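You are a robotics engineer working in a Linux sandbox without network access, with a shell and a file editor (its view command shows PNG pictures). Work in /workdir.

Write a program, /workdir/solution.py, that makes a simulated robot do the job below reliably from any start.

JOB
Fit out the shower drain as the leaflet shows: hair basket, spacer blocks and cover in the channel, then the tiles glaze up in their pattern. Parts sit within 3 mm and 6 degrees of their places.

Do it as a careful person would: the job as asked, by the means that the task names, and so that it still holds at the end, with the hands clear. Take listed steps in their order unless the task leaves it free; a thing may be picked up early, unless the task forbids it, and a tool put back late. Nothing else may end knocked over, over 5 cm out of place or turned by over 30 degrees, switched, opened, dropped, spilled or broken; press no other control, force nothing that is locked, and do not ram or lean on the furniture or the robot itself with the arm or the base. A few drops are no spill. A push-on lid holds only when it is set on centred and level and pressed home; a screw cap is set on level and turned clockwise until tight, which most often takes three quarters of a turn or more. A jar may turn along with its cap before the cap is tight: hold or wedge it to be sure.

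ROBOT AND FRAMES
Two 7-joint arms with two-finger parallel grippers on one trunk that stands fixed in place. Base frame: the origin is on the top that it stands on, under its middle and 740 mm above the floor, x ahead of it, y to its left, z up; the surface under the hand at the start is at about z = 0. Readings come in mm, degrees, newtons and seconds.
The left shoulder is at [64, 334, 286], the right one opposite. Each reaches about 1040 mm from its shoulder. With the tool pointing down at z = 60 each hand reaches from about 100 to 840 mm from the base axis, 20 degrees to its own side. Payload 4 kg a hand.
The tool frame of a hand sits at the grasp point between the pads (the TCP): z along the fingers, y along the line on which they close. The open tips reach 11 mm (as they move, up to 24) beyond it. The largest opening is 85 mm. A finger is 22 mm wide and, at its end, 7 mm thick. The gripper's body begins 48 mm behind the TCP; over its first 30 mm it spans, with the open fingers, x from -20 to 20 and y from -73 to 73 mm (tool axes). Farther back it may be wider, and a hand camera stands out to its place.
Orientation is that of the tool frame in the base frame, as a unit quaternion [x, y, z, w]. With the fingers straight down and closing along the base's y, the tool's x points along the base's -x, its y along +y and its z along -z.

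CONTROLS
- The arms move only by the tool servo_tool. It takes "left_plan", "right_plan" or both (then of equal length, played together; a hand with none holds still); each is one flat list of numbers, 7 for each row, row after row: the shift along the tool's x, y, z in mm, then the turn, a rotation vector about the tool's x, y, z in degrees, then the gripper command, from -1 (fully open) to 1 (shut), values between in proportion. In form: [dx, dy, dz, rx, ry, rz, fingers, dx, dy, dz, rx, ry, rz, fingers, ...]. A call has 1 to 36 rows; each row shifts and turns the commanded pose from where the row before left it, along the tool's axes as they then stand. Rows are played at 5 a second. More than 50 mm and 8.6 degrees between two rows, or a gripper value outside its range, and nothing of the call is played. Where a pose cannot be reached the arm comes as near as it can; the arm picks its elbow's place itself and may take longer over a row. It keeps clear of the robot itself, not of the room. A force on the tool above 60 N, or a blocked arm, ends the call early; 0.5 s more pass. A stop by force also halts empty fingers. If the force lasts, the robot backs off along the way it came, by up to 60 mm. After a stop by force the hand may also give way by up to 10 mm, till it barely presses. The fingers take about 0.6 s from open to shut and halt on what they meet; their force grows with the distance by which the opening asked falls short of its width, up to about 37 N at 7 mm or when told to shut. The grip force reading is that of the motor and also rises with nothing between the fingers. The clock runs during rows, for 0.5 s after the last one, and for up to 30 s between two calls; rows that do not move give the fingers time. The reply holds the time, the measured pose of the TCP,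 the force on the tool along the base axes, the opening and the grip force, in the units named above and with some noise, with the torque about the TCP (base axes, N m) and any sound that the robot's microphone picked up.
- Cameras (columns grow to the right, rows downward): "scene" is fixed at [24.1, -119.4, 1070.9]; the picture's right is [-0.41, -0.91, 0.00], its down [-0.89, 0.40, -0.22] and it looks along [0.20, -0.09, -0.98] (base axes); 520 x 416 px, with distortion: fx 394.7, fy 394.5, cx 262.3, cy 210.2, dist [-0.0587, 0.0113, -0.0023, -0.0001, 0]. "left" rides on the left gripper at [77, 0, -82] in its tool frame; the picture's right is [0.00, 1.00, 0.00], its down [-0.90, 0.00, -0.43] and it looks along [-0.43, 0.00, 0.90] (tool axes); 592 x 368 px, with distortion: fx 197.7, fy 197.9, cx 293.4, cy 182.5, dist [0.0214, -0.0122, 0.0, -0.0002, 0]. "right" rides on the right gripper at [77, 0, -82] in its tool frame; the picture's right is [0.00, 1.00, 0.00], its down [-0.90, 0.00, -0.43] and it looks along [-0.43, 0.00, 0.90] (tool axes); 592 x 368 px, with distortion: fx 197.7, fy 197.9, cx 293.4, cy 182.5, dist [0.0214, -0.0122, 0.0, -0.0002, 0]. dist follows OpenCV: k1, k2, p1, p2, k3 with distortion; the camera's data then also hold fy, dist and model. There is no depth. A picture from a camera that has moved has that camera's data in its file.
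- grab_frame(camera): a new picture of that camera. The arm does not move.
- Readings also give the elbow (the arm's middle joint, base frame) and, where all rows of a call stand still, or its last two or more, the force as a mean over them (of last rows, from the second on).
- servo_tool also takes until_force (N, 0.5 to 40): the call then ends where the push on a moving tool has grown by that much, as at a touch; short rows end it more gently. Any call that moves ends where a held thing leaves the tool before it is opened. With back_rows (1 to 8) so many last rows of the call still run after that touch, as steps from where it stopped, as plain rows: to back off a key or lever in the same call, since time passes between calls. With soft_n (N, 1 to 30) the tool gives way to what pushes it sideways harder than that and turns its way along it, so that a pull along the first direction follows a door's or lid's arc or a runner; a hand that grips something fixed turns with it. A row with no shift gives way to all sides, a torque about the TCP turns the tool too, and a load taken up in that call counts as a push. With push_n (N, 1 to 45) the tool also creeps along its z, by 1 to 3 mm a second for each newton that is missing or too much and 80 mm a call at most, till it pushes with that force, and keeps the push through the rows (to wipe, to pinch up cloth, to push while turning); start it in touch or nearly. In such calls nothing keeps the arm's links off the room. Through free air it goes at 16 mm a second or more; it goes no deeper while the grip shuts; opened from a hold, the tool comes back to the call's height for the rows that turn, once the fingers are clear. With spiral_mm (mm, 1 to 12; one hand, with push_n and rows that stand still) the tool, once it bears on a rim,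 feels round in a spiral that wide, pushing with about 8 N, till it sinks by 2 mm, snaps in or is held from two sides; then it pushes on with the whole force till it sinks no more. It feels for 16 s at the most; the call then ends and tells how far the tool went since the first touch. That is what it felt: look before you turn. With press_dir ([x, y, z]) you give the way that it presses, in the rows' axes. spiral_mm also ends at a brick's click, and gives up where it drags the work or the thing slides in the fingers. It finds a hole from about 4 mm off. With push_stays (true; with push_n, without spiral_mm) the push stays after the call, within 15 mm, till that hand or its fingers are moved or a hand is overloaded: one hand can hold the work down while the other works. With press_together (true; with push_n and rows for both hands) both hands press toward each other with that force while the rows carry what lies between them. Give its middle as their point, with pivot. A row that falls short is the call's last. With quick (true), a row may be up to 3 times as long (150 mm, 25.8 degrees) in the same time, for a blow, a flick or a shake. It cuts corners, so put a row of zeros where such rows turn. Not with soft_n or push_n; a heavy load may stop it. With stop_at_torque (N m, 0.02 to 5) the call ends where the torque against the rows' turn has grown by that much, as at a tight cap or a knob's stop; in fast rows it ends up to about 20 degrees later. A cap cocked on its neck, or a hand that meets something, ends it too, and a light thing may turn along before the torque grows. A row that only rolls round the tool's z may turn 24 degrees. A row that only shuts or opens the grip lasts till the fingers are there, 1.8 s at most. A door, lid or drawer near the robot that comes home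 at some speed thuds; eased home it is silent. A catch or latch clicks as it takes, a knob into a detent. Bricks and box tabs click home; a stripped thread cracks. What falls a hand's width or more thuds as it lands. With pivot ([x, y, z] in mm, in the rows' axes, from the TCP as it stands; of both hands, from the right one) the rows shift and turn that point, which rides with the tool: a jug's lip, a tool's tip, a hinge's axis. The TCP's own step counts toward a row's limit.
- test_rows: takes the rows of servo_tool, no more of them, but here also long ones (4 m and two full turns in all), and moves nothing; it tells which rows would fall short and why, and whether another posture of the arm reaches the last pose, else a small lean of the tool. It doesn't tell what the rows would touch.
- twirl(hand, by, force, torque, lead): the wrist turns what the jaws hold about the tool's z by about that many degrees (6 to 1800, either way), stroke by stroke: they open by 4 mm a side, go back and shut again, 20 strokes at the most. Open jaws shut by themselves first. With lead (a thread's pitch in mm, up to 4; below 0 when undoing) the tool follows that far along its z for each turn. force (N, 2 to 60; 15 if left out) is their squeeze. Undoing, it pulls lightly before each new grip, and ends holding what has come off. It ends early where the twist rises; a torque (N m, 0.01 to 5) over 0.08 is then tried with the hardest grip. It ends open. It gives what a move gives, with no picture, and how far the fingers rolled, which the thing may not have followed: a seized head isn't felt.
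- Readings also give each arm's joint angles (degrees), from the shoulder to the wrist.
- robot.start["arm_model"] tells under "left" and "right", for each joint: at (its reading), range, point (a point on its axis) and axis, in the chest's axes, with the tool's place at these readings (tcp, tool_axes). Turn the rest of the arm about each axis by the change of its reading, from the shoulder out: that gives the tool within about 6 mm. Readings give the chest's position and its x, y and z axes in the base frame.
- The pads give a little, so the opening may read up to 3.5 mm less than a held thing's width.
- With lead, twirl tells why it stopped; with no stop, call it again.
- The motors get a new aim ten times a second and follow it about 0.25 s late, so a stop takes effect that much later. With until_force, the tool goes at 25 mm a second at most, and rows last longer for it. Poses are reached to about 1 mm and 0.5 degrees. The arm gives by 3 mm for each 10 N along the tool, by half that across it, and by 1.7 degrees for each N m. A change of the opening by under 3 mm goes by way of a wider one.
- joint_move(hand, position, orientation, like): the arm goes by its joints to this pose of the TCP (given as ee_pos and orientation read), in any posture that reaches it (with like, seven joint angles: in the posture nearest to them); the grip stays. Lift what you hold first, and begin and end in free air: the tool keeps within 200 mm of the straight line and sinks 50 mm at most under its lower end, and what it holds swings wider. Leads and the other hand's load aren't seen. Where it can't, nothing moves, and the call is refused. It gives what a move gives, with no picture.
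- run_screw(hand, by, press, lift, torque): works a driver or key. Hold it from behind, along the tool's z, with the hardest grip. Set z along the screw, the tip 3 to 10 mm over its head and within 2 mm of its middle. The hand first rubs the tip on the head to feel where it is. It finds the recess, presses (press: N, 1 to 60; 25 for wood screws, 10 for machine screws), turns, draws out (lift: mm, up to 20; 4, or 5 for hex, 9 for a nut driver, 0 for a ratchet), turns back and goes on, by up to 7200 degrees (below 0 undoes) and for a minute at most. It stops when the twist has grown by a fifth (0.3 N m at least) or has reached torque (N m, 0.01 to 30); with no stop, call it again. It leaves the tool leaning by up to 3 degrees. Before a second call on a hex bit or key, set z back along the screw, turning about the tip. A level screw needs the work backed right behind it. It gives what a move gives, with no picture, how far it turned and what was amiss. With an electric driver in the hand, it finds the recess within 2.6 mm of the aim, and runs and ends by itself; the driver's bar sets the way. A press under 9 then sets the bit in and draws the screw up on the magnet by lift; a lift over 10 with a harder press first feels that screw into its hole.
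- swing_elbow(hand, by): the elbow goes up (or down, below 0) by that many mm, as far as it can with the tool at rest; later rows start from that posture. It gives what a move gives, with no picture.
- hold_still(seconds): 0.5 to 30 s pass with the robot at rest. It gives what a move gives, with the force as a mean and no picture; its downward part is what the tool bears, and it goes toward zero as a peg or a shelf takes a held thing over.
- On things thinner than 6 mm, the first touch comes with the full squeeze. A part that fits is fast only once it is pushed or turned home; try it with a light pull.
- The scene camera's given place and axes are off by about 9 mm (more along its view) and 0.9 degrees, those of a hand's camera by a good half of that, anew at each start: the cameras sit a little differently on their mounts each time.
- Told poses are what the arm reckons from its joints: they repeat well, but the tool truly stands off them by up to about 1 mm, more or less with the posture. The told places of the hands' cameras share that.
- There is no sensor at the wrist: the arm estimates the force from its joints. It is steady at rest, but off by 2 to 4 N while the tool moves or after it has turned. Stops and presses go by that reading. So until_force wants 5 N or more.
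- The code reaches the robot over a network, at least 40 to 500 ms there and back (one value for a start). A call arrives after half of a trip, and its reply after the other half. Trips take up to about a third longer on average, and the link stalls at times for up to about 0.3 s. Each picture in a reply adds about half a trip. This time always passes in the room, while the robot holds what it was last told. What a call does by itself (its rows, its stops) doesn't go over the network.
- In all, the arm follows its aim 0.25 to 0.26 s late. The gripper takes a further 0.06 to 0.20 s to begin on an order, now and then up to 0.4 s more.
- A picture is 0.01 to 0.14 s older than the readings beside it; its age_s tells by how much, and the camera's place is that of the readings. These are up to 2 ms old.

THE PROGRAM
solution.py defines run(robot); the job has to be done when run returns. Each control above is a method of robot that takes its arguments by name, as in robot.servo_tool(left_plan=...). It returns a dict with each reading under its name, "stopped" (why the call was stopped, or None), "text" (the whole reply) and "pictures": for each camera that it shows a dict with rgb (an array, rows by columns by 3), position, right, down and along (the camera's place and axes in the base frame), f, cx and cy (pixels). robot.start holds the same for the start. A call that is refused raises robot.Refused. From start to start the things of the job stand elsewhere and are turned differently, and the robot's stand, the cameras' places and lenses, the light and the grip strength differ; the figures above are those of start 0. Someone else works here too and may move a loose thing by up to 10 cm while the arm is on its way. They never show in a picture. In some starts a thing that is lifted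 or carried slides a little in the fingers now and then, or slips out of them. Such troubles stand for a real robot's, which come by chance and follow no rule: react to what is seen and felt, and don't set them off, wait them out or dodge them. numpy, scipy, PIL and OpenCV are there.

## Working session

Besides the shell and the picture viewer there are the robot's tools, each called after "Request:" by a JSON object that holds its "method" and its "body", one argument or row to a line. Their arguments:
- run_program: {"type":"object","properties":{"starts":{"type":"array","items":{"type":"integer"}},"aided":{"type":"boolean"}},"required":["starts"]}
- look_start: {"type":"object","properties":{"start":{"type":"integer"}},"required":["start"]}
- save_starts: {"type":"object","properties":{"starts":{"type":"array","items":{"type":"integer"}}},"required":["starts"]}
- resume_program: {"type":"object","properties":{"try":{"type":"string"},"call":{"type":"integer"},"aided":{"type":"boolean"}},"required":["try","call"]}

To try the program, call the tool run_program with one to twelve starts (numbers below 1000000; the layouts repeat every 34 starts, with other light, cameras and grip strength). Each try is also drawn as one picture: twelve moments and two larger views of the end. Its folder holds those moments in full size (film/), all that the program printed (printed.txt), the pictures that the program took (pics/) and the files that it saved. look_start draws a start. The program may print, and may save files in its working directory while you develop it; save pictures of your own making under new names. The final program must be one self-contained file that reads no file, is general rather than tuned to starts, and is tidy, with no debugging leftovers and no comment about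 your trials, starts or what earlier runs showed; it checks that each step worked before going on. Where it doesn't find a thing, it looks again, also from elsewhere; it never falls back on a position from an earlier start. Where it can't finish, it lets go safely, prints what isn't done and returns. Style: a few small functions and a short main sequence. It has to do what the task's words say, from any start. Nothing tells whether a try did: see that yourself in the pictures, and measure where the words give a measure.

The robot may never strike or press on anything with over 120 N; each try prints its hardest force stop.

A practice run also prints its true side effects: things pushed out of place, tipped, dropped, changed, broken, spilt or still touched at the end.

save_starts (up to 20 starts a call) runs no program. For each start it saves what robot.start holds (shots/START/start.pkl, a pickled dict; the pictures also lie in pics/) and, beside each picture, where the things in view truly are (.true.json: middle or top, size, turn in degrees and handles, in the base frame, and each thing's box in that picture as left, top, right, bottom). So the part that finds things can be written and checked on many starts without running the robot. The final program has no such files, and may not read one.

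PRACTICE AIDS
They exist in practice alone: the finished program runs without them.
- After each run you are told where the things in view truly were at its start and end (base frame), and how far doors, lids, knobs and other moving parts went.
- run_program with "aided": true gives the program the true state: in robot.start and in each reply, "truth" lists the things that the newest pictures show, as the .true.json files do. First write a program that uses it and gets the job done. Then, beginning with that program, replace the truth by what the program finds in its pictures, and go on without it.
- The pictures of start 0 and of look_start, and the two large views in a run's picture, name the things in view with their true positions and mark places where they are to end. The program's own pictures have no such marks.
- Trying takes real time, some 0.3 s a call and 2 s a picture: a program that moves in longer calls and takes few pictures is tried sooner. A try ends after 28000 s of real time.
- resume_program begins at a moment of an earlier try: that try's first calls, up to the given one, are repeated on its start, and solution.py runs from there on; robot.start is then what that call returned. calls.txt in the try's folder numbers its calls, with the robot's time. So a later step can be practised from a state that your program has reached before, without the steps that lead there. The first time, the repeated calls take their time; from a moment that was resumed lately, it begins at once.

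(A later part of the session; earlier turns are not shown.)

```bash
cd /workdir; cat dev/src/a_geom.py dev/src/b_arm.py dev/src/c_route.py
```

```text
"""Fit out a tile-in shower drain: hair basket, spacer blocks, cover, then the tiles.

Lengths are in mm and angles in degrees; a pose is a 4 x 4 matrix in the base frame.
"""
from copy import copy
from dataclasses import dataclass, field, replace

import cv2
import numpy as np
from scipy import ndimage
from scipy.optimize import least_squares
from scipy.spatial.transform import Rotation


class Trouble(Exception):
    """A step did not work out."""


# ---------------------------------------------------------------- poses and solids

def shift(x=0.0, y=0.0, z=0.0):
    offset = np.stack(np.broadcast_arrays(x, y, z), -1)
    pose = np.tile(np.eye(4), offset.shape[:-1] + (1, 1))
    pose[..., :3, 3] = offset
    return pose


def turn(axis, angle):
    angle = np.radians(angle)
    i, j = {'x': (1, 2), 'y': (2, 0), 'z': (0, 1)}[axis]
    pose = np.tile(np.eye(4), np.shape(angle) + (1, 1))
    pose[..., i, i] = pose[..., j, j] = np.cos(angle)
    pose[..., j, i], pose[..., i, j] = np.sin(angle), -np.sin(angle)
    return pose


def flat(x, y, z=0.0, yaw=0.0):
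    return shift(x, y, z) @ turn('z', yaw)


def pointing_down(yaw=0.0, tilt=0.0):
    """Tool axes; the camera is on the side opposite to yaw, and a tilt lowers it."""
    return turn('z', yaw) @ turn('y', 180.0 - np.asarray(tilt))


def from_steps(steps):
    """Poses from shifts and rotation vectors."""
    steps = np.asarray(steps, float)
    pose = shift(steps[..., 0], steps[..., 1], steps[..., 2])
    pose[..., :3, :3] = Rotation.from_rotvec(steps[..., 3:].copy(), degrees=True).as_matrix()
    return pose


def to_steps(pose):
    return np.r_[pose[:3, 3], Rotation.from_matrix(pose[:3, :3]).as_rotvec(degrees=True)]


def inv(pose):
    return np.linalg.inv(pose)


def apply(pose, points):
    return np.asarray(points) @ np.swapaxes(pose[..., :3, :3], -1, -2) + pose[..., None, :3, 3]


def yaw_of(pose):
    return np.degrees(np.arctan2(pose[..., 1, 0], pose[..., 0, 0]))


def apart(a, b):
    """Distance between two poses as seen from above."""
    return np.linalg.norm(a[..., :2, 3] - b[..., :2, 3], axis=-1)


@dataclass
class Solid:
    """A box, grown all round by a radius."""
    pose: np.ndarray
    half: tuple
    radius: float = 0.0

    def distance(self, points):
        over = np.abs((points - self.pose[:3, 3]) @ self.pose[:3, :3]) - self.half
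        outside = np.sqrt((np.maximum(over, 0) ** 2).sum(-1))
        return outside + np.minimum(over.max(-1), 0) - self.radius

    def hides(self, eye, points):
        """Whether the solid stands between the eye and each of the points."""
        eye, points = apply(inv(self.pose), [eye]), apply(inv(self.pose), points)
        faces = np.multiply.outer((-1, 1), np.add(self.half, self.radius + 1))[:, None]
        shares = (faces - eye) / (points - eye + 1e-9)
        return shares.min(0).max(-1).clip(0) < shares.max(0).min(-1).clip(None, 0.98)


def box(half_x, half_y, bottom, top, x=0.0, y=0.0):
    return Solid(shift(x, y, (bottom + top) / 2), (half_x, half_y, (top - bottom) / 2))


def grown(solids, margin):
    return [replace(solid, radius=solid.radius + margin) for solid in solids]


def rod(a, b, radius):
    a, b = np.asarray(a, float), np.asarray(b, float)
    pose = shift(*(a + b) / 2)
    pose[:3, :3] = Rotation.align_vectors(b - a, [0, 0, 1])[0].as_matrix()
    return Solid(pose, (0, 0, np.linalg.norm(b - a) / 2), radius)


# ---------------------------------------------------------------- the arms

SIDE = {'left': 1, 'right': -1}
BASE_X, BASE_Y, SHOULDER_Z = 60.0, 330.0, 285.7
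UPPER_ARM, FOREARM, WRIST = 420.8, 314.4, 309.6
SHOULDER_OFFSET, ELBOW_OFFSET = 11.8, -12.8
JOINT_LOW = np.array([-175, -126, -175, 2, -175, -117, -175])
JOINT_HIGH = np.array([175, 126, 175, 145, 175, 117, 175])
WIDE_OPEN = 85.0
BERTH = 17.0        # the gap that the robot keeps to its own body
OPEN_TABLE = shift(280, -100, 170) @ pointing_down()
POST = [rod((0, 0, 0), (0, 0, 40), 44), Solid(shift(-12, 0, 92), (93, 27, 13)),
        rod((-72, 0, 90), (-72, 0, 100), 36), rod((0, 0, 100), (-240, 0, 1000), 21)]


def other(hand):
    return 'left' if hand == 'right' else 'right'


def tip_reach(opening):
    """How far the finger tips stand out beyond the TCP."""
    return float(np.interp(opening, [0, 21, 43, 56, 70, 85], [24, 24, 22, 20, 16.4, 11]))


def forward(hand, q):
    """Shoulder, elbow and wrist points and the tool's pose for joint angles."""
    s, q = SIDE[hand], np.moveaxis(np.asarray(q, float), -1, 0)
    shoulder = (shift(BASE_X, s * BASE_Y, SHOULDER_Z) @ turn('z', -s * q[0])
                @ shift(y=s * SHOULDER_OFFSET))
    elbow = (shoulder @ turn('y', q[1]) @ turn('z', s * q[2])
             @ shift(0, s * ELBOW_OFFSET, UPPER_ARM))
    wrist = elbow @ turn('y', q[3]) @ shift(z=FOREARM)
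    tool = (wrist @ turn('z', s * q[4]) @ turn('y', q[5]) @ turn('z', s * q[6] + 180)
            @ shift(z=WRIST))
    return shoulder[..., :3, 3], elbow[..., :3, 3], wrist[..., :3, 3], tool


def inverse(hand, tool):
    """Elbow-up joint angles for tool poses, and the degrees left to the nearest joint limit."""
    s = SIDE[hand]
    wrist = (tool @ shift(z=-WRIST))[..., :3, 3] - (BASE_X, s * BASE_Y, SHOULDER_Z)
    x, y, z = np.moveaxis(wrist, -1, 0)
    aside = s * (SHOULDER_OFFSET + ELBOW_OFFSET)
    out = np.sqrt(np.maximum(x * x + y * y - aside ** 2, 1))
    heading = np.degrees(np.arctan2(y, x) - np.arctan2(aside, out))
    cosine = (out * out + z * z - UPPER_ARM ** 2 - FOREARM ** 2) / (2 * UPPER_ARM * FOREARM)
    bend = np.arccos(np.clip(cosine, -1, 1))
    lean = np.degrees(np.arctan2(out, z) - np.arctan2(FOREARM * np.sin(bend),
                                                      UPPER_ARM + FOREARM * np.cos(bend)))
    bend = np.degrees(bend)
    rest = turn('y', -lean - bend) @ turn('z', -heading) @ tool @ turn('z', 180)
    sign = np.where(rest[..., 0, 2] < 0, -1, 1)
    roll = np.degrees(np.arctan2(sign * rest[..., 1, 2], sign * rest[..., 0, 2]))
    pitch = sign * np.degrees(np.arccos(np.clip(rest[..., 2, 2], -1, 1)))
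    spin = np.degrees(np.arctan2(sign * rest[..., 2, 1], -sign * rest[..., 2, 0]))
    q = np.stack([-s * heading, lean, 0 * lean, bend, s * roll, pitch, s * spin], -1)
    room = np.minimum(q - JOINT_LOW, JOINT_HIGH - q).min(-1)
    return q, np.minimum(room, bend - 15)


def hand_balls(opening):
    """Balls (x, y, z, radius) in the tool frame that fill the hand and its line of sight."""
    gap, tip = opening / 2, tip_reach(opening)
    knuckle = np.array([gap + 25.5, tip - 51])
    crank = np.array([55, -63.5]) + (np.sqrt(gap) * 1.1, -0.55 * gap)
    finger = [(x, gap + 3.5, tip - z, 3.5) for x in (-7.5, 0, 7.5) for z in (3.5, 10)]
    finger += [(side * x, y, z, r) for side in (1, -1) for x, y, z, r in (
        (5, gap + 6, tip - 19, 6.5), (4, gap + 11, tip - 31, 9), (13, gap + 7.5, tip - 44.5, 7),
        *((7, *knuckle + t * (crank - knuckle), 6.5) for t in np.linspace(0, 1, 5)))]
    finger += [(0, 18, -68, 22), (0, 38, -85, 19), (82, 7, -100, 22), (45, 20, -205, 34)]
    body = [(0, 0, -112, 42), (-40, 0, -100, 20), (55, 0, -118, 14)]
    body += [(0, 0, z, 44) for z in (-155, -200, -250)]
    sight = [(60, 0, -60, 10), (42, 0, -36, 10)]
    return np.array(finger + [(x, -y, z, r) for x, y, z, r in finger] + body + sight, float)


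def arm_solids(hand, q):
    """Base column, upper arm, forearm, wrist and gripper of an arm."""
    shoulder, elbow, wrist, tool = forward(hand, q)
    body, camera = apply(tool, [(0, 0, -20), (80, 0, -100)])
    return [rod((BASE_X, SIDE[hand] * BASE_Y, 0), (BASE_X, SIDE[hand] * BASE_Y, 260), 47),
            rod(shoulder, elbow, 56), rod(elbow, wrist, 50), rod(wrist, body, 70),
            rod(body, camera, 35)]


def robot_solids(hand, q):
    """The camera post and a resting arm, as the other arm has to keep clear of them."""
    return grown(POST[:-1], 3) + grown(POST[-1:] + arm_solids(hand, q), BERTH)


def clearance(hand, q, balls, solids):
    """Distances from an arm and its hand's balls to its own base and to each solid (last axis)."""
    shoulder, elbow, wrist, tool = forward(hand, q)
    at_hand = apply(tool, balls[:, :3])
    links = [a + t * (b - a) for a, b in ((shoulder, elbow), (elbow, wrist))
             for t in (0.25, 0.5, 0.75, 1)]
    points = np.concatenate([at_hand, np.stack(links, -2)], -2)
    radii = np.r_[balls[:, 3], [50] * len(links)]
    column = arm_solids(hand, np.zeros(7))[0]
    gaps = [(column.distance(at_hand) - balls[:, 3]).min(-1) - BERTH]
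    gaps += [(solid.distance(points) - radii).min(-1) for solid in solids]
    return np.stack(gaps, -1)


class Arm:
    """Commands and readings of one arm; `shared` holds the robot's latest reply."""

    def __init__(self, robot, hand, shared):
        self.robot, self.hand, self.shared = robot, hand, shared
        self.aim, self.asked = self.tool, WIDE_OPEN
        picture = shared['pictures'][hand]
        camera = shift(*picture['position'])
        axes = np.array([picture['right'], picture['down'], picture['along']], float).T
        camera[:3, :3] = Rotation.from_matrix(axes).as_matrix()
        self.mount = inv(self.tool) @ camera

    def reading(self, name):
        return np.array(self.shared[f'{self.hand}_{name}'], float)

    @property
    def tool(self):
        pose = shift(*self.reading('ee_pos'))
        pose[:3, :3] = Rotation.from_quat(self.reading('orientation')).as_matrix()
        return pose

    @property
    def joints(self):
        return self.reading('joint angles')

    @property
    def opening(self):
        return float(self.reading('opening'))

    def call(self, control, aim, **arguments):
        """Run a control; tell whether the tool came to the aim."""
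        try:
            self.shared.update(control(**arguments))
        except self.robot.Refused:
            return False
        miss = to_steps(inv(aim) @ self.tool)
        arrived = (not self.shared['stopped'] and np.linalg.norm(miss[:3]) < 3
                   and np.linalg.norm(miss[3:]) < 2)
        self.aim = aim if arrived else self.tool
        return arrived

    def rows(self, goal, pace):
        whole = to_steps(inv(self.aim) @ goal)
        count = int(min(34, 1 + max(np.linalg.norm(whole[:3]) / pace,
                                    np.linalg.norm(whole[3:]) / 5)))
        way = from_steps(np.linspace(0, 1, count + 1)[:, None] * whole)
        fingers = 1 - 2 * self.asked / WIDE_OPEN
        return [float(value) for step in inv(way[:-1]) @ way[1:]
                for value in (*to_steps(step), fingers)]

    def slide(self, goal, pace=20.0, **guard):
        """Move the tool in a straight line, by `pace` a row."""
        plan = {f'{self.hand}_plan': self.rows(goal, pace)}
        return self.call(self.robot.servo_tool, goal, **plan, **guard)

    def steer(self, goal, pace=20.0, **guard):
        """Slide, allowing for most of the way by which the tool now stands off its aim."""
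        offset = from_steps(0.7 * to_steps(inv(self.tool) @ self.aim))
        return self.slide(goal @ offset, pace, **guard)

    def fingers(self, opening):
        self.asked = float(np.clip(opening, 0, WIDE_OPEN))
        plan = {f'{self.hand}_plan': self.rows(self.aim, 1.0) * 3}
        self.call(self.robot.servo_tool, self.aim, **plan)

    def swing(self, q):
        """Move by the joints to a posture."""
        goal = forward(self.hand, q)[3]
        quaternion = Rotation.from_matrix(goal[:3, :3]).as_quat()
        return self.call(self.robot.joint_move, goal, hand=self.hand, like=q.tolist(),
                         position=goal[:3, 3].tolist(), orientation=quaternion.tolist())


def sweep(a, b):
    """Postures along the joints' straight way, close enough to test for collisions."""
    count = 2 + int((np.abs(b - a) * (10, 10, 6, 9, 5, 6, 2.5)).max() / 12)
    return np.linspace(a, b, count)


def stopovers(hand, start, goal):
    """Postures round a way's ends, its middle and the open table, the nearest first."""
    anchors = np.r_[np.linspace(start, goal, 3), [inverse(hand, OPEN_TABLE)[0]]]
    anchors[3, 6] = anchors[1, 6]
    rise, reach, heading = np.reshape(np.meshgrid([0, 40, 100, 180, 260], [0, 70, 150],
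                                                  np.arange(8) * np.pi / 4), (3, -1))
    order = [k for k in np.argsort(rise + 1.2 * reach) if reach[k] or not heading[k]]
    offsets = shift(reach * np.cos(heading), reach * np.sin(heading), rise)[order, None]
    postures, room = inverse(hand, offsets @ forward(hand, anchors)[3])
    return postures[room > 1]


def route(hand, start, goal, balls, solids):
    """Postures that lead to the goal clear of the solids, or None."""
    needed = np.minimum(12, clearance(hand, np.array([start, goal]), balls, solids).min(0) - 2)

    def clear(a, b):
        return (clearance(hand, sweep(a, b), balls, solids) >= needed).all()

    def extend(ways, q):
        nearest = ways[:1] + sorted(ways[1:], key=lambda way: len(sweep(way[-1], q)))[:3]
        return next(([way + [q]] for way in nearest if clear(way[-1], q)), [])

    onward, backward = [[start]], [[goal]]
    for q in [goal, *stopovers(hand, start, goal)]:
        there, back = extend(onward, q), extend(backward, q)
        if there and back:
            return there[0][1:] + back[0][-2::-1]
        onward, backward = onward + there, backward + back
    return None


def follow(arm, postures):
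    """Go through the postures in swings short enough to stay near their chords."""
    for goal in postures:
        start = arm.joints
        if np.abs(goal - start).max() < 1:
            continue
        count = 1 + int(abs(goal[0] + goal[2] - start[0] - start[2]) / 60)
        if not all(arm.swing(q) for q in np.linspace(start, goal, count + 1)[1:]):
            return False
    return True
```

```bash
cd /workdir; cat dev/src/d_view.py dev/src/e_model.py dev/src/ee_calib.py
```

```text
# ---------------------------------------------------------------- pictures

ZOOM = 2
LATTICE = np.reshape(np.meshgrid(*[np.linspace(-1, 1, 9)] * 3), (3, -1)).T
SPOKES = LATTICE / np.maximum(np.linalg.norm(LATTICE, axis=1, keepdims=True), 1e-6)


class View:
    """An undistorted, enlarged picture of a hand camera."""

    def __init__(self, arm, picture, blockers):
        self.arm, self.tool = arm, arm.tool
        self.blockers = blockers + finger_solids(self.tool, arm.opening)
        lens = np.array([[picture['f'], 0, picture['cx']],
                         [0, picture.get('fy', picture['f']), picture['cy']], [0, 0, 1]])
        self.lens = np.diag([ZOOM, ZOOM, 1]) @ lens
        rgb = np.ascontiguousarray(picture['rgb'], np.uint8)
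        self.size = (ZOOM * rgb.shape[1], ZOOM * rgb.shape[0])
        maps = cv2.initUndistortRectifyMap(lens, np.array(picture.get('dist', [0.0] * 5), float),
                                           None, self.lens, self.size, cv2.CV_32FC1)
        self.rgb = cv2.remap(rgb, *maps, cv2.INTER_CUBIC)
        framed = cv2.remap(np.ones(rgb.shape[:2], np.uint8), *maps, cv2.INTER_NEAREST)
        self.framed = cv2.erode(framed, np.ones((9, 9)), borderValue=0)
        self.uncover([])

    @property
    def camera(self):
        return self.tool @ self.arm.mount

    def pixels(self, points, pose=np.eye(4)):
        """Where points, given in the frame of one pose or of several, lie in the picture."""
        onto = np.float32(self.lens @ (inv(self.camera) @ pose)[..., :3, :])
        local = onto[..., :3] @ np.float32(points).T + onto[..., 3:]
        column, row, depth = np.moveaxis(local, -2, 0)
        return np.stack([column / depth.clip(1), row / depth.clip(1)], -1)

    def sample(self, pixels, image=None):
        image = self.rgb if image is None else image
        grid = np.asarray(pixels, np.float32).reshape(-1, pixels.shape[-2], 2)
        values = cv2.remap(image, grid, None, cv2.INTER_LINEAR)
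        return values.reshape(pixels.shape[:-1] + image.shape[2:])

    def from_above(self, frame, size, image=None):
        """The picture laid onto a plane; `frame` takes (column, row) to the base frame."""
        warp = self.lens @ (inv(self.camera) @ frame)[:3, [0, 1, 3]]
        laid = cv2.warpPerspective(self.rgb if image is None else image, warp, size,
                                   flags=cv2.INTER_LINEAR | cv2.WARP_INVERSE_MAP)
        column, row = np.meshgrid(np.arange(size[0]), np.arange(size[1]), sparse=True)
        laid[warp[2, 0] * column + warp[2, 1] * row + warp[2, 2] < 1] = 0
        return laid

    def uncover(self, solids):
        """Mark as open the pixels that look past the robot and past these solids."""
        self.open, to_camera = self.framed.copy(), inv(self.camera)
        for solid in self.blockers + solids:
            points = apply(solid.pose, LATTICE * solid.half + SPOKES * solid.radius)
            points = points[apply(to_camera, points)[:, 2] > 8]
            if len(points):
                cv2.fillConvexPoly(self.open, cv2.convexHull(np.int32(self.pixels(points))), 0)


def finger_solids(tool, opening):
    """What the gripper hides from its own camera."""
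    gap, tip = opening / 2, tip_reach(opening)
    parts = [box(22, 80, -90, -46)]
    for side in (1, -1):
        parts += [box(11.5, 4.5, tip - 38, tip - 1, y=side * (gap + 3.5)),
                  box(8, 5, tip - 38, tip - 8, y=side * (gap + 9)),
                  box(20, 9, -60, tip - 37, y=side * (gap + 7)),
                  box(15, 30, -60, tip - 42, y=side * (gap + 20))]
    return [Solid(tool @ part.pose, part.half, 0.7) for part in parts]


def area_round(pose, reach):
    return np.add.outer(pose[:2, 3], (-reach, reach)).ravel()


def ground(area, z, cell):
    """Frame and size of a grid that covers the area (x0, x1, y0, y1) at a height."""
    x0, x1, y0, y1 = area
    frame = shift(x0, y0, z) @ np.diag([cell, cell, 1, 1])
    return frame, (int((x1 - x0) / cell), int((y1 - y0) / cell))


def tint(rgb):
    """Red over green and green over blue, as logarithms."""
    return -np.diff(np.log(np.float32(rgb) + 10), axis=-1)


def bare_table(view, frame, size):
    """Where the view shows the table's own colour, and the tint of that."""
    laid, seen = view.from_above(frame, size), view.from_above(frame, size, view.open) > 0
    warm, light = tint(cv2.blur(laid, (3, 3))), laid.mean(-1)
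    likely = seen & (warm.min(-1) > 0.08) & (light > 90)
    if not likely.any():
        return likely, 0
    usual = np.median(warm[likely], 0)
    share = warm / usual
    return (seen & (share.min(-1) > 0.5) & (share.max(-1) < 2.4)
            & (light > 0.4 * np.median(light[likely]))), usual


# ---------------------------------------------------------------- shapes of the things
# A shape is a list of edge points: place, direction, the way its face looks, group and shade.
# Groups 0 to 3 are the four sides, group 4 is a telling mark and group 5 is faint detail.
# Inner faces of steel look dark: shade is 1 if such a face is over the edge, -1 if under it.

UP = (0, 0, 1)


def line(a, b, facing=UP, group=0, shade=0):
    a, b = np.array(a, float), np.array(b, float)
    length = np.linalg.norm(b - a)
    count = int(min(length / 2, 60))
    return [(*a + t * (b - a), *(b - a) / length, *facing, group, shade)
            for t in (np.arange(count) + 0.5) / count]


def rectangle(half_x, half_y, z, walls=0, shade=0):
    """Four edges, of a top face or (walls 1, -1) of outer or inner walls."""
    corners = [(half_x, -half_y, z), (half_x, half_y, z), (-half_x, half_y, z), (-half_x, -half_y, z)]
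    outward = np.array([(1, 0, 0), (0, 1, 0), (-1, 0, 0), (0, -1, 0)])
    return [point for k in range(4) for point in line(
        corners[k], corners[(k + 1) % 4], walls * outward[k] if walls else UP, k, shade)]


def circle(radius, z, x=0.0, walls=0, group=None, count=32):
    angles = 2 * np.pi * np.arange(count) / count
    return [(x + radius * c, radius * s, z, -s, c, 0, *((c, s, 0) if walls else UP),
             4 * k // count if group is None else group, 0)
            for k, (c, s) in enumerate(zip(np.cos(angles), np.sin(angles)))]


def printed(a, b, group):
    """A line on a leaflet, between points given across and up its face."""
    return line(*apply(LEAN, [(0, *a), (0, *b)]), -LEAN[:3, 0], group)


@dataclass(eq=False)
class Kind:
    """A kind of thing. Its frame stands in the middle of its foot, with y across the grip."""
    name: str
    edges: list
    body: list
    level: float            # height of the outline that it is searched by
    symmetry: float = 180   # the turn after which it looks the same; 0 if round
    grips: tuple = ()       # place of the finger tips and width; the first is the one to fit it by
    touch: tuple = ()       # where a finger presses on it to drag it
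    rolls: tuple = ()       # if it lies wrongly: its middle's heights as quarter turns right it

    def __post_init__(self):
        self.edges = np.array(self.edges, float)
        self.radius = np.linalg.norm(self.edges[:, :2], axis=1).max()

    def spread(self, across, up=0.0, tip=0.0):
        """Doubt about a pose, as shifts and turns that move the edges by these lengths."""
        degrees = 45 / self.radius
        return np.array([across, across, up, tip * 1.5, tip * degrees,
                         across * degrees * bool(self.symmetry)])

    def close_spread(self, across):
        """The doubt that one close look can settle; it does not show the ends of a long thing."""
        return self.spread(across) * (self.radius < 100, 1, 1, 1, 1, 1)


BASKET_Z, FLOOR_Z, COVER_Z, RIM_Z = 12.0, 46.0, 60.0, 62.0
PIN_X, CELL_PITCH, CELL_FLOOR = 110.0, 49.0, 4.0
PATTERN = ('green', 'white', 'blue')        # from the middle of the cover to its ends
BARE = 'bare'                               # the back of a tile
TINTS = {'green': (-0.47, 0.08), 'white': (-0.16, -0.26), 'blue': (-0.58, -0.73),
         'orange': (0.43, 0.65), BARE: (-0.05, -0.09)}      # against the table's
LEAN = turn('y', 30)
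TILE = Kind('tile', rectangle(22.2, 22.2, 10.7) + rectangle(22.2, 22.2, 0.3, walls=1),
            [box(22.5, 22.5, 0, 11)], 10.7, 90, [(shift(z=3.5), 45)], (0, 0, 11))
SPACER = Kind('spacer block', rectangle(28.8, 10.8, 13.8) + rectangle(28.8, 10.8, 0.2, walls=1)
              + circle(3.7, 13.8, 16, group=4, count=12) + circle(3.7, 13.8, -16, group=4, count=12),
              [box(29, 11, 0, 14)], 13.8, 180, [(shift(z=3.5), 22), (flat(0, 0, 3.5, 90), 58)],
              (0, 0, 14))
TILE_GLAZE_DOWN = replace(TILE, rolls=(5.5, 22.5, 5.5))
SPACER_ON_SIDE = Kind('spacer block', rectangle(6.8, 28.8, 21.8) + rectangle(6.8, 28.8, 0.2, walls=1),
                      [box(7, 29, 0, 22)], 21.8, 180, [(shift(z=8), 58), (flat(0, 0, 8, 90), 14)],
                      (0, 0, 22), rolls=(11, 7))
BASKET = Kind('hair basket', circle(20.5, 26) + circle(18, 26) + circle(20, 0, walls=1)
              + circle(7, 45.2, group=4, count=20),
              [box(19, 19, 0, 26), box(7, 7, 26, 46)], 26, 0, [(shift(z=35), 14)])
RIBS = [point for x in CELL_PITCH * np.arange(-2, 3) for side in (1, -1)
        for z, shade in ((CELL_FLOOR, 1), (7, -1))
        for point in line((x + side, -20, z), (x + side, 20, z), (side, 0, 0), 5, shade)]
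COVER = Kind('cover', rectangle(149, 26.5, 8.5) + rectangle(149, 26.5, 0, walls=1) + RIBS
             + rectangle(146, 23.5, 8.5, walls=-1, shade=-1) + rectangle(146, 23.5, 8.5, walls=1)
             + rectangle(146, 23.5, CELL_FLOOR, walls=-1, shade=1),
             [box(149, 26.5, 0, 8.5)], 8.5, 180, [(shift(z=2.5), 53)], (CELL_PITCH / 2, 0, CELL_FLOOR))
CHANNEL = Kind('channel', rectangle(156, 36, RIM_Z) + rectangle(153, 33, RIM_Z, walls=1)
               + rectangle(153, 33, RIM_Z, walls=-1, shade=-1)
               + rectangle(153, 33, FLOOR_Z, walls=-1) + circle(22.3, FLOOR_Z, group=4, count=48)
               + line((-157, 45, FLOOR_Z), (157, 45, FLOOR_Z), (0, 1, 0.6), 1)
               + line((-157, -45, FLOOR_Z), (157, -45, FLOOR_Z), (0, -1, 0.6), 3),
               [box(180, 47, 0, 10), box(157, 45, 0, FLOOR_Z)]
               + [box(156, 1.5, FLOOR_Z, RIM_Z, y=y) for y in (-34.5, 34.5)]
               + [box(1.5, 36, FLOOR_Z, RIM_Z, x=x) for x in (-154.5, 154.5)], RIM_Z)
LEAFLET = Kind('leaflet', printed((-210, 6.5), (0, 6.5), 0) + printed((0, 6.5), (210, 6.5), 2)
               + printed((210, 6.5), (210, 200), 1) + printed((-210, 6.5), (-210, 200), 3),
               [Solid(LEAN @ shift(3, 0, 157), (3, 210, 150), 2), box(98, 210, 0, 5, x=100)],
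               6.5 * LEAN[2, 2])


@dataclass(eq=False)
class Thing:
    kind: Kind
    pose: np.ndarray
    colour: str = ''
    gauged: dict = field(default_factory=dict)      # its pose as each hand measured it
    tiled: list = field(default_factory=list)       # the seats on it that hold a tile

    @property
    def name(self):
        return f'{self.colour} {self.kind.name}'.strip()

    @property
    def shape(self):
        """Its kind, with the faces of the tiles that it holds."""
        face = np.array(rectangle(22.2, 22.2, TILE.level))
        faces = [np.c_[apply(seat, face[:, :3]), face[:, 3:9], np.tile((5, 0), (len(face), 1))]
                 for seat in self.tiled]
        return replace(self.kind, edges=np.concatenate([self.kind.edges, *faces]))

    @property
    def solids(self):
        return [Solid(self.pose @ solid.pose, solid.half, solid.radius) for solid in self.kind.body]

    @property
    def points(self):
        """Points that fill its bounds."""
        return np.concatenate([apply(solid.pose, LATTICE * solid.half) for solid in self.solids])


# ---------------------------------------------------------------- finding and measuring

def visible(kind, pose, view, screens):
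    """The edge points that a view shows, and the directions across them, from dark to light."""
    points, eye = apply(pose, kind.edges[:, :3]), view.camera[:3, 3]
    along, facing = kind.edges[:, 3:6] @ pose[:3, :3].T, kind.edges[:, 6:9] @ pose[:3, :3].T
    pixels = view.pixels(points)
    keep = (((facing * (eye - points)).sum(1) > 0.08 * np.linalg.norm(eye - points, axis=1))
            & (view.sample(pixels, view.open) > 0))
    for solid in screens:
        keep &= ~solid.hides(eye, points)
    across = (view.pixels(points + along) - pixels)[:, ::-1] * (1, -1)
    darkward = view.pixels(points + kind.edges[:, 10:] * pose[:3, 2]) - pixels
    across[(across * darkward).sum(1) > 0] *= -1
    across /= np.linalg.norm(across, axis=1, keepdims=True) + 1e-9
    return kind.edges[keep], across[keep]


def step_across(view, pixels, across, shaded=False):
    """The change of colour over edge points; over shaded ones only a rise counts."""
    across = np.float32(across)
    rise = np.float32(view.sample(pixels + across)) - view.sample(pixels - across)
    least = np.outer(np.where(shaded, 0, -255), np.ones(3)).astype(np.float32)
    return np.sqrt(np.square(np.maximum(rise, least)) @ np.ones(3, np.float32))


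def fit(kind, pose, views, spread, screens=(), rounds=12):
    """The pose near this one at which the shape's edges lie best on the pictures' edges."""
    seen = [(view, *visible(kind, pose, view, screens)) for view in views]
    seen = [entry for entry in seen if len(entry[1]) > 8]
    free = np.flatnonzero(spread)
    if not (seen and len(free)):
        return pose
    spread = np.array(spread, float)[free]
    mean, scatter = np.zeros(len(free)), np.diag(spread ** 2)
    random = np.random.default_rng(0)
    steps = np.zeros((60 * len(free), 6))
    for _ in range(rounds):
        steps[:, free] = random.multivariate_normal(mean, scatter, len(steps))
        score = -3 * ((steps[:, free] / spread) ** 2).sum(1)
        poses = pose @ from_steps(steps)
        for view, edges, across in seen:
            pixels = view.pixels(edges[:, :3], poses)
            width = np.maximum(0.5 * (pixels[:30] * across).sum(-1).std(0), 0.6 * ZOOM)[:, None]
            score += np.sqrt(step_across(view, pixels, across * width, edges[:, 10]) + 6).sum(-1)
        best = steps[np.argsort(-score)[:len(steps) // 8]][:, free]
        mean, scatter = best.mean(0), 0.15 * scatter + 1.2 * np.cov(best.T).reshape(scatter.shape)
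    steps[0, free] = mean
    return pose @ from_steps(steps[0])


def match(kind, pose, views, screens):
    """Mean strength of the pictures' edges under the shape's edges."""
    strengths = [0.0]
    for view in views:
        edges, across = visible(kind, pose, view, screens)
        if len(edges):
            pixels = view.pixels(edges[:, :3], pose)
            strengths += list(np.sqrt(step_across(view, pixels, 0.6 * ZOOM * across, edges[:, 10])))
    return np.mean(strengths)


def support(kind, pose, views, screens=()):
    """Share of each group of the shape's edges that the pictures bear out; nan where unseen."""
    hits, counts = np.zeros(6), np.zeros(6)
    for view in views:
        edges, across = visible(kind, pose, view, screens)
        if len(edges):
            pixels = view.pixels(edges[:, :3], pose)
            over = step_across(view, pixels, ZOOM * across, edges[:, 10])
            lengthwise = step_across(view, pixels, ZOOM * across[:, ::-1] * (1, -1))
            group = edges[:, 9].astype(int)
            hits += np.bincount(group, over > 14 + 2 * lengthwise, 6)
            counts += np.bincount(group, minlength=6)
    return np.where(counts > 3, (hits + 4) / (counts + 6), np.nan)[:5]


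def belief(kind, pose, views, screens=(), groups=3):
    """From 0 to 1, how surely the thing is there: its weakest edges count most."""
    shares = support(kind, pose, views, screens)
    shares = np.sort(shares[~np.isnan(shares)])
    return (2 * shares[:2].mean() + shares.mean()) / 3 if len(shares) >= groups else 0.0


def edge_field(views, frame, size):
    """Mean direction of the edges that the views show on a plane, as cos and sin of twice it."""
    total, count = np.zeros((2, size[1], size[0]), np.float32), 0.3
    for view in views:
        laid = np.float32(view.from_above(frame, size))
        dx, dy = cv2.Sobel(laid, -1, 1, 0) / 4, cv2.Sobel(laid, -1, 0, 1) / 4
        xx, xy, yy = (dx * dx).sum(-1), (dx * dy).sum(-1), (dy * dy).sum(-1)
        seen = cv2.erode(view.from_above(frame, size, view.open), np.ones((3, 3)))
        total += seen * np.array([xx - yy, 2 * xy]) / (xx + yy + 35 ** 2)
        count = count + seen
    return total / count


def scan(kind, views, area, z=0.0, most=12, cell=2.0):
    """The likeliest poses, standing at a height, for a shape's outline."""
    frame, size = ground(area, z + kind.level, cell)
    directions = edge_field(views, frame, size)
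    outline = kind.edges[np.isclose(kind.edges[:, 2], kind.level)]
    radius = int(kind.radius / cell) + 2
    span = 15 if kind is LEAFLET else max(kind.symmetry, 0.1) / 2
    yaws = np.arange(-span, span, 120 / radius)
    weights = np.bincount(outline[:, 9].astype(int))[outline[:, 9].astype(int)] ** -0.5
    best, best_yaw = np.zeros((2, size[1], size[0]), np.float32)
    for yaw in yaws:
        column, row, _ = np.int32(np.round(apply(turn('z', yaw), outline[:, :3]) / cell)).T + radius
        normal = np.arctan2(outline[:, 4], outline[:, 3]) + np.radians(yaw + 90)
        kernels = np.zeros((2, 2 * radius + 1, 2 * radius + 1), np.float32)
        for kernel, wave in zip(kernels, (np.cos(2 * normal), np.sin(2 * normal))):
            np.add.at(kernel, (row, column), wave * weights / weights.sum())
        score = sum(cv2.filter2D(part, -1, kernel, borderType=cv2.BORDER_CONSTANT)
                    for part, kernel in zip(directions, kernels))
        best_yaw[score > best] = yaw
        best = np.maximum(best, score)
    rows, columns = np.nonzero((best == cv2.dilate(best, np.ones((13, 13)))) & (best > 0.15))
    order = np.argsort(-best[rows, columns])[:most]
    return [flat(area[0] + cell * c, area[2] + cell * r, z, float(best_yaw[r, c]))
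            for r, c in zip(rows[order], columns[order])]


def colour_of(kind, pose, views, screens):
    """The colour of a tile or block, from the view with the least glare on it."""
    if kind not in (TILE, SPACER, SPACER_ON_SIDE):
        return ''
    points = apply(pose, LATTICE[::4] * kind.body[0].half * (0.65, 0.65, 0) + (0, 0, kind.level))
    colours = []
    for view in views:
        pixels = view.pixels(points)
        keep = view.sample(pixels, view.open) > 0
        for solid in screens:
            keep &= ~solid.hides(view.camera[:3, 3], points)
        if keep.mean() > 0.5:
            colours.append((np.median(view.sample(pixels)[keep], 0), view))
    if not colours:
        return ''
    colour, view = min(colours, key=lambda entry: entry[0].sum())
    seen = tint(colour) - bare_table(view, *ground(area_round(pose, 130), 0, 4))[1]
    return min(TINTS, key=lambda name: np.linalg.norm(seen - TINTS[name]))


# ---------------------------------------------------------------- camera calibration

TIP_Z = 10.5
FINGERS = Kind('fingers', [point for y in (42.5, -42.5) for point in
                           line((-10.6, y, TIP_Z - 22), (-10.6, y, TIP_Z - 1), (0, 0, -1))
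                           + line((-10, y, TIP_Z), (8, y, TIP_Z), (0, 0, -1))], [], 0)


def finger_offset(views):
    """How far the open fingers seem to stand off their place, in the tool's frame."""
    view = copy(views[0])
    view.open, view.rgb = view.framed, np.max([each.rgb for each in views], 0)
    starts = shift(*np.outer(view.camera[:3, 2], (-14, -7, 0, 7, 14))) @ view.tool
    poses = [fit(FINGERS, start, [view], (6, 6, 6, 0, 0, 0), rounds=18) for start in starts]
    best = max(poses, key=lambda pose: match(FINGERS, pose, [view], ()))
    return (inv(view.tool) @ best)[:3, 3]


def table_features(view):
    """Places, rays and descriptions of marks in the table top."""
    frame, size = ground(area_round(view.tool, 350), 0, 1.0)
    mask = cv2.erode(np.uint8(bare_table(view, frame, size)[0]), np.ones((11, 11)))
    grey = cv2.cvtColor(view.from_above(frame, size), cv2.COLOR_RGB2GRAY)
    keys, looks = cv2.SIFT_create(contrastThreshold=0.008).detectAndCompute(grey, mask)
    spots = apply(frame, np.reshape([(*key.pt, 0) for key in keys], (-1, 3)))
    return view.tool, spots, apply(inv(view.camera), spots), looks


def calibrate(arm, views):
    """Find how the camera sits: the fingers must look right and the table's marks must agree."""
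    arm.mount = shift(*-finger_offset(views)) @ arm.mount
    features, pairs = [f for f in map(table_features, views) if len(f[1]) > 5], []
    for k, (a, spots_a, rays_a, looks_a) in enumerate(features):
        for b, spots_b, rays_b, looks_b in features[:k]:
            matches = cv2.BFMatcher(crossCheck=True).match(looks_a, looks_b)
            i, j, unlike = np.array([(m.queryIdx, m.trainIdx, m.distance) for m in matches], int).T
            keep = (unlike < 250) & (np.linalg.norm(spots_a[i] - spots_b[j], axis=1) < 45)
            pairs.append((a, rays_a[i[keep]], b, rays_b[j[keep]]))

    def turned(angles):
        return from_steps((0, 0, TIP_Z, *angles)) @ shift(z=-TIP_Z) @ arm.mount

    def on_table(camera, rays):
        rays = rays @ camera[:3, :3].T
        return camera[:2, 3] - rays[:, :2] * camera[2, 3] / rays[:, 2:]

    def misses(angles):
        mount = turned(angles)
        return np.concatenate([(on_table(a @ mount, p) - on_table(b @ mount, q)).ravel()
                               for a, p, b, q in pairs] + [angles / 2])

    angles = np.zeros(3)
    for scale in (5.0, 0.7):
        angles = least_squares(misses, angles, loss='cauchy', f_scale=scale).x
    arm.mount = turned(angles)
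```

```bash
cd /workdir; cat dev/src/f_scene.py dev/src/g_plan.py
```

```text
# ---------------------------------------------------------------- the scene

STOCK = [(LEAFLET, '', 2), (CHANNEL, '', 1), (COVER, '', 1), (BASKET, '', 1), (SPACER, 'orange', 2)]
STOCK += [(TILE, colour, 2) for colour in PATTERN]
PARK = {'right': shift(200, -620, 380) @ pointing_down(90),
        'left': shift(340, 300, 400) @ pointing_down(90)}
SURVEY = {'right': [(360, -100, 0, 0), (400, -430, -40, -10), (230, -560, -110, 0),
                    (320, -300, -90, -10), (170, -130, -130, 0), (330, -250, 120, 0),
                    (170, -520, 120, -10)],
          'left': [(380, 200, 10, 0), (330, 30, 90, -10), (170, 130, 150, 0), (300, 150, -110, -10)]}
REACH, FAR_SIDE = (-150, 750, -800, 500), (200, 750, -800, 500)
OFFSETS = [flat(0, 0), flat(-40, 30, 0, 25), flat(30, -40, -30, -25)]
SURVEY_Z, LOW_THINGS, TALL_THINGS = 330.0, 80.0, 280.0
SURE, LIKELY, POSSIBLE = 0.52, 0.43, 0.35


class Scene:
    """The arms and what is known of the things on the table."""

    def __init__(self, robot):
        self.robot, self.shared = robot, dict(robot.start)
        self.arms = {hand: Arm(robot, hand, self.shared) for hand in SIDE}
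        self.things, self.spots, self.ceiling = [], [], TALL_THINGS
        self.unreached = {hand: [] for hand in SIDE}

    def every(self, kind, colour=''):
        return [thing for thing in self.things if thing.kind is kind and thing.colour == colour]

    def solids(self, *without):
        return [solid for thing in self.things if thing not in without for solid in thing.solids]

    def around(self, part, pose):
        """The solids near a part at a pose, without those that it stands on or in."""
        below = pose[:3, 3] - np.outer(np.arange(0, 70, 3), UP)
        return [solid for solid in self.solids(part) if 0 < solid.distance(below).min() < 350]

    def tall(self):
        return [solid for leaflet in self.every(LEAFLET) for solid in leaflet.solids]

    def look(self, arm):
        picture = self.robot.grab_frame(camera=arm.hand)['pictures'][arm.hand]
        idle = self.arms[other(arm.hand)]
        view = View(arm, picture, POST + arm_solids(arm.hand, arm.joints)[:2]
                    + arm_solids(idle.hand, idle.joints))
        view.uncover(self.tall())
        return view

    def move(self, arm, goal, load=None):
        """Take the tool to a pose through free air; tell whether it came there."""
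        balls = hand_balls(max(arm.asked, arm.opening))
        if load:
            points = apply(inv(arm.tool), load.points[::2])
            balls = np.r_[balls, np.c_[points, np.zeros(len(points))]]
        idle = self.arms[other(arm.hand)]
        solids = robot_solids(idle.hand, idle.joints) + self.tall()
        solids.append(box(2000, 2000, -100, self.ceiling))
        posture, room = inverse(arm.hand, goal)
        postures = room > 0 and route(arm.hand, arm.joints, posture, balls, solids)
        if postures and follow(arm, postures):
            return True
        self.unreached[arm.hand].append(posture)
        return False

    def park(self, arm):
        return self.move(arm, PARK[arm.hand])

    def travel(self, arm, goal, load=None):
        if not (self.park(self.arms[other(arm.hand)]) and self.move(arm, goal, load)):
            raise Trouble(f'the {arm.hand} hand did not get through')


def rated(scene, kind, pose, views, spread):
    """The belief in a thing of a kind near a pose, and that thing."""
    screens = scene.solids()
    pose = fit(kind, pose, views, spread, screens)
    if kind is LEAFLET and (support(kind, pose, views)[[0, 2]] > 0.6).any():
        lengthwise = pose @ shift(y=np.arange(-90, 90, 2.5))
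        pose = max(lengthwise, key=lambda pose: belief(kind, pose, views))
        pose = fit(kind, pose, views, spread)
    return (belief(kind, pose, views, screens),
            Thing(kind, pose, colour_of(kind, pose, views, screens)))


def candidates(scene, kind, views, area, spread, z=0.0, most=14):
    """Things of a kind that the views may show, each with its belief, the surest first."""
    scene.robot.hold_still(seconds=0.5)     # keeps the link alive through a long search
    found = [rated(scene, kind, pose, views, spread) for pose in scan(kind, views, area, z, most)]
    return sorted(found, key=lambda entry: -entry[0])


def stands_free(scene, thing):
    """Whether the upper half of a thing is clear of all that is known."""
    points = thing.points[np.tile(LATTICE[:, 2] >= 0, len(thing.solids))]
    return all(solid.distance(points).min() > -2.5 for solid in scene.solids(thing))


def take_stock(scene, views, least):
    """Add what the views show of the wanted things; tell the names of those still missing."""
    found, missing = {}, []
    for kind, colour, count in STOCK:
        if kind not in found and len(scene.every(kind, colour)) < count:
            area, most = (FAR_SIDE, 40) if kind is LEAFLET else (REACH, 14)
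            found[kind] = candidates(scene, kind, views, area, kind.spread(2), most=most)
        for sure, thing in found.get(kind, []):
            if (sure > least and thing.colour == colour and len(scene.every(kind, colour)) < count
                    and stands_free(scene, thing)):
                scene.things.append(thing)
        if kind is LEAFLET:
            for view in views:
                view.uncover(scene.tall())
        missing += [Thing(kind, None, colour).name] * (count - len(scene.every(kind, colour)))
    return missing


def overview(scene, offset):
    """Pictures of the whole table from both hands."""
    views = []
    for hand, stations in SURVEY.items():
        arm = scene.arms[hand]
        scene.park(scene.arms[other(hand)])
        for x, y, yaw, tilt in stations:
            if scene.move(arm, shift(x, y, SURVEY_Z) @ pointing_down(yaw, tilt) @ offset):
                views.append(scene.look(arm))
    return views


def survey(scene):
    """Calibrate the hand cameras and find everything, looking again for what is missing."""
    for arm in scene.arms.values():
        arm.slide(shift(z=max(SURVEY_Z - arm.tool[2, 3], 0)) @ arm.tool, 40)
    views = []
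    for offset, least in zip(OFFSETS, (SURE, LIKELY, POSSIBLE)):
        views += overview(scene, offset)
        for arm in scene.arms.values():
            calibrate(arm, [view for view in views if view.arm is arm])
        for view in views:
            view.uncover(scene.tall())
        missing = take_stock(scene, views, least)
        if not missing:
            break
    else:
        raise Trouble('not found: ' + ', '.join(missing))
    scene.ceiling = LOW_THINGS
    places = [thing.pose[:2, 3] for thing in scene.things if thing.kind is not LEAFLET]
    between = np.round([(a + b) / 2 for a in places for b in places], -1)
    scene.spots = between[np.unique(between // 45, axis=0, return_index=True)[1]]


# ---------------------------------------------------------------- choosing how to move a part

TILTS = np.array([0, -10, 10, -17, 17, -24, 24, -31, 31, -38, 38])
TILT_COST = (TILTS / np.where(TILTS < 0, 25, 21)) ** 2
RELAY_COST, DRAG_COST, PLAY, HOVER_Z = 3.0, 4.0, 10.0, 100.0


@dataclass
class Way:
    """One hand's way of taking a part from one pose to another."""
    action: str                 # 'seat', 'set down', 'drag' or 'turn over'
    cost: float
    hand: str
    width: float
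    hold: np.ndarray            # the tool in the part's frame
    start: np.ndarray
    goal: np.ndarray
    up: tuple = UP              # the line along which the hand comes and goes

    @property
    def final(self):
        return self.action == 'seat'

    def lift(self, height):
        return shift(*np.multiply(self.up, height))

    @property
    def slack(self):
        """Ones for the shifts and the turn that the fingers leave free, in the part's axes."""
        closing = np.round(abs(self.hold[:3, 1]))
        return np.r_[1 - closing, closing]


def on_table(pose):
    return abs(pose[2, 3]) < 2


def headroom(pose):
    """The height that lifts a part over all that lies about."""
    return max(HOVER_Z - pose[2, 3], 35)


def awkwardness(scene, hand, tools, opening, solids):
    """A cost for each path of tool poses (first axis), infinite where the arm cannot take it."""
    q, room = inverse(hand, tools)
    room = room.min(0)
    parked = robot_solids(other(hand), inverse(other(hand), PARK[other(hand)])[0])
    gap = np.zeros(room.shape)
    gap[room > 2] = clearance(hand, q[:, room > 2], hand_balls(opening),
                              parked + solids).min((0, -1))
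    cost = 3 / room.clip(2) + 8 / (gap.clip(0) + 1) + abs(q[0, ..., 6]) / 400
    for posture in scene.unreached[hand]:
        cost += 12 * np.exp(-np.linalg.norm(q - posture, axis=-1).min(0) / 15)
    return np.where(gap > 1, cost, np.inf)


def holds(grip, width, turns):
    """Tool poses in a part's frame, for each tilt about the closing line and each turn."""
    slope = np.sin(np.radians(TILTS))[:, None]
    return (turn('z', turns) @ grip @ shift(14 * slope, 0, 11 * abs(slope))
            @ pointing_down(0, TILTS[:, None]) @ shift(z=-tip_reach(width)))


def efforts(scene, part, pose, turns):
    """Cost of holding a part at a pose, by grip, hand, tilt and turn."""
    path = shift(z=np.linspace(0, headroom(pose), 5))[:, None, None] @ pose
    solids = scene.around(part, pose)
    return TILT_COST[:, None] / 2 + [
        [awkwardness(scene, hand, path @ holds(grip, width, turns), width + PLAY, solids)
         for hand in SIDE] for grip, width in part.kind.grips]


def room_for(scene, part, pose):
    """The gaps between a part at a pose and each solid."""
    solids = POST + scene.solids(part) + [arm_solids(hand, np.zeros(7))[0] for hand in SIDE]
    points = Thing(part.kind, pose).points
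    return np.array([solid.distance(points).min() for solid in solids])


def free_spots(scene, part):
    """Poses on the table at which a part can be set down for a change of grip."""
    yaws = np.arange(0, max(part.kind.symmetry, 1), 45)
    poses = [flat(x, y, 0, yaw) for x, y in scene.spots for yaw in yaws]
    return [pose for pose in poses if room_for(scene, part, pose).min() > 22]


def carry(action, kind, start, here, turns, goal, there, seats):
    """The easiest way between two poses with these efforts."""
    costs = here.min(-1) + there.min(-1)
    grip, hand, tilt = choice = np.unravel_index(costs.argmin(), costs.shape)
    place, width = kind.grips[grip]
    return Way(action, costs.min(), list(SIDE)[hand], width, holds(place, width, [0])[tilt, 0],
               start @ turn('z', turns[here[choice].argmin()]),
               goal @ turn('z', seats[there[choice].argmin()]))


def rolling(kind, height):
    """Tool poses that roll a part by a quarter turn, with its middle at a height over its place."""
    corner_clear = (9.3 - min(kind.rolls)) * np.sqrt(2)
    return (shift(z=height) @ pointing_down(0, np.linspace(-45, 45, 7))
            @ shift(z=-tip_reach(kind.grips[0][1]) - corner_clear))


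def turning(scene, part, pose, random):
    """The easiest way to right a part where it lies."""
    kind, width, solids = part.kind, part.kind.grips[0][1], scene.around(part, pose)
    starts = pose @ turn('z', np.arange(0, 360, kind.symmetry))
    path = np.concatenate([rolling(kind, height)[::3] for height in (*kind.rolls[:2], HOVER_Z)])
    costs = [awkwardness(scene, hand, starts @ path[:, None], width + PLAY, solids)
             for hand in SIDE] + random((2, len(starts))) + (0 if on_table(pose) else np.inf)
    hand, k = np.unravel_index(costs.argmin(), costs.shape)
    return Way('turn over', costs.min(), list(SIDE)[hand], width, path[0], starts[k], starts[k])


def touches(part):
    """Poses of a shut hand whose lowest corner is on the part, and lines to come along."""
    lean, toward, spin = np.reshape(np.meshgrid(np.arange(0, 50, 8), np.arange(0, 360, 30),
                                                np.arange(0, 360, 30)), (3, -1))
    axes = pointing_down(toward, lean) @ turn('z', spin + toward)
    corner = np.clip(-8 * axes[:, 2, :2], -1, 1) * (11, 7)
    tools = shift(*apply(part.pose, [part.kind.touch])[0]) @ axes @ shift(*-corner.T, -tip_reach(0))
    ups = np.r_[np.tile(UP, (len(tools), 1)), axes[:, :3, 2] / axes[:, 2:3, 2]]
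    return np.r_[tools, tools], ups, np.r_[lean, lean + 1]


def drags(scene, part, onward, random):
    """Ways to slide a part to where it is easier to grip; `onward` rates such a pose."""
    goals, needed = [], np.minimum(4, room_for(scene, part, part.pose) - 0.5)
    for heading in np.radians(np.arange(0, 360, 30)):
        for length in (20, 40, 60, 90, 120, 150):
            step = shift(length * np.cos(heading), length * np.sin(heading))
            goal = step @ part.pose
            room = room_for(scene, part, goal)
            if any(room < needed):
                break
            if np.linalg.norm(scene.spots - goal[:2, 3], axis=1).min() < 50:
                goals.append((onward(goal) + length / 60 + 10 / (room.min().clip(0) + 3), step))
    goals = sorted((goal for goal in goals if goal[0] < np.inf), key=lambda goal: goal[0])[:12]
    tools, ups, leans = touches(part)
    rise = shift(*np.moveaxis(np.multiply.outer(np.linspace(0, HOVER_Z, 7), ups), -1, 0)) @ tools
    solids = scene.around(part, part.pose)
    for hand in SIDE if goals else ():
        start = awkwardness(scene, hand, rise, 0, solids) + (leans / 25) ** 2 + random(len(tools))
        best = np.argsort(start)[:60]
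        for rest, step in goals if start.min() < np.inf else ():
            across = from_steps(np.outer((0.25, 0.5, 0.75), to_steps(step)))[:, None] @ tools[best]
            path = np.r_[across, step @ rise[:, best]]
            costs = start[best] + awkwardness(scene, hand, path, 0, solids)
            k = best[costs.argmin()]
            yield Way('drag', DRAG_COST + costs.min() / 2 + rest, hand, 0,
                      inv(part.pose) @ tools[k], part.pose, step @ part.pose, ups[k])


def plan(scene, part, target, doubt):
    """A part's next move: to its target, or first to a new grip, out of a corner or right way up.

    `doubt` shuffles the choice, so that a step that failed is tried in another way.
    """
    kind, generator = part.kind, np.random.default_rng(doubt)
    turns = np.arange(0, 360, kind.symmetry or 30)
    seats = turns[::2] if kind is TILE else turns

    def random(shape):
        return min(doubt, 3) * generator.random(shape)

    def finish(pose, costs):
        if kind.rolls:
            return turning(scene, part, pose, random)
        return carry('seat', kind, pose, costs, turns, target, there, seats)

    def onward(pose):
        costs = efforts(scene, part, pose, turns)
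        return min(finish(pose, costs).cost, costs.min() + RELAY_COST + 2)

    here, there = efforts(scene, part, part.pose, turns), efforts(scene, part, target, seats)
    here += random(here.shape) / 2 + random(len(turns))
    there += random(there.shape) / 2 + 1.5 * TILT_COST[:, None]
    there[1:] = np.inf
    best = finish(part.pose, here)
    for spot in free_spots(scene, part) if best.cost > here.min() + RELAY_COST else ():
        between = efforts(scene, part, spot, turns)
        way = carry('set down', kind, part.pose, here, turns, spot, between, turns)
        way.cost += (finish(spot, between).cost + RELAY_COST + apart(spot, target) / 1000
                     + random(None))
        best = min(best, way, key=lambda way: way.cost)
    if kind.touch and on_table(part.pose) and best.cost > min(there.min(), 5) + DRAG_COST + 2:
        best = min([best, *drags(scene, part, onward, random)], key=lambda way: way.cost)
    if np.isinf(best.cost):
        raise Trouble(f'no hand can bring the {part.name}')
    return best
```

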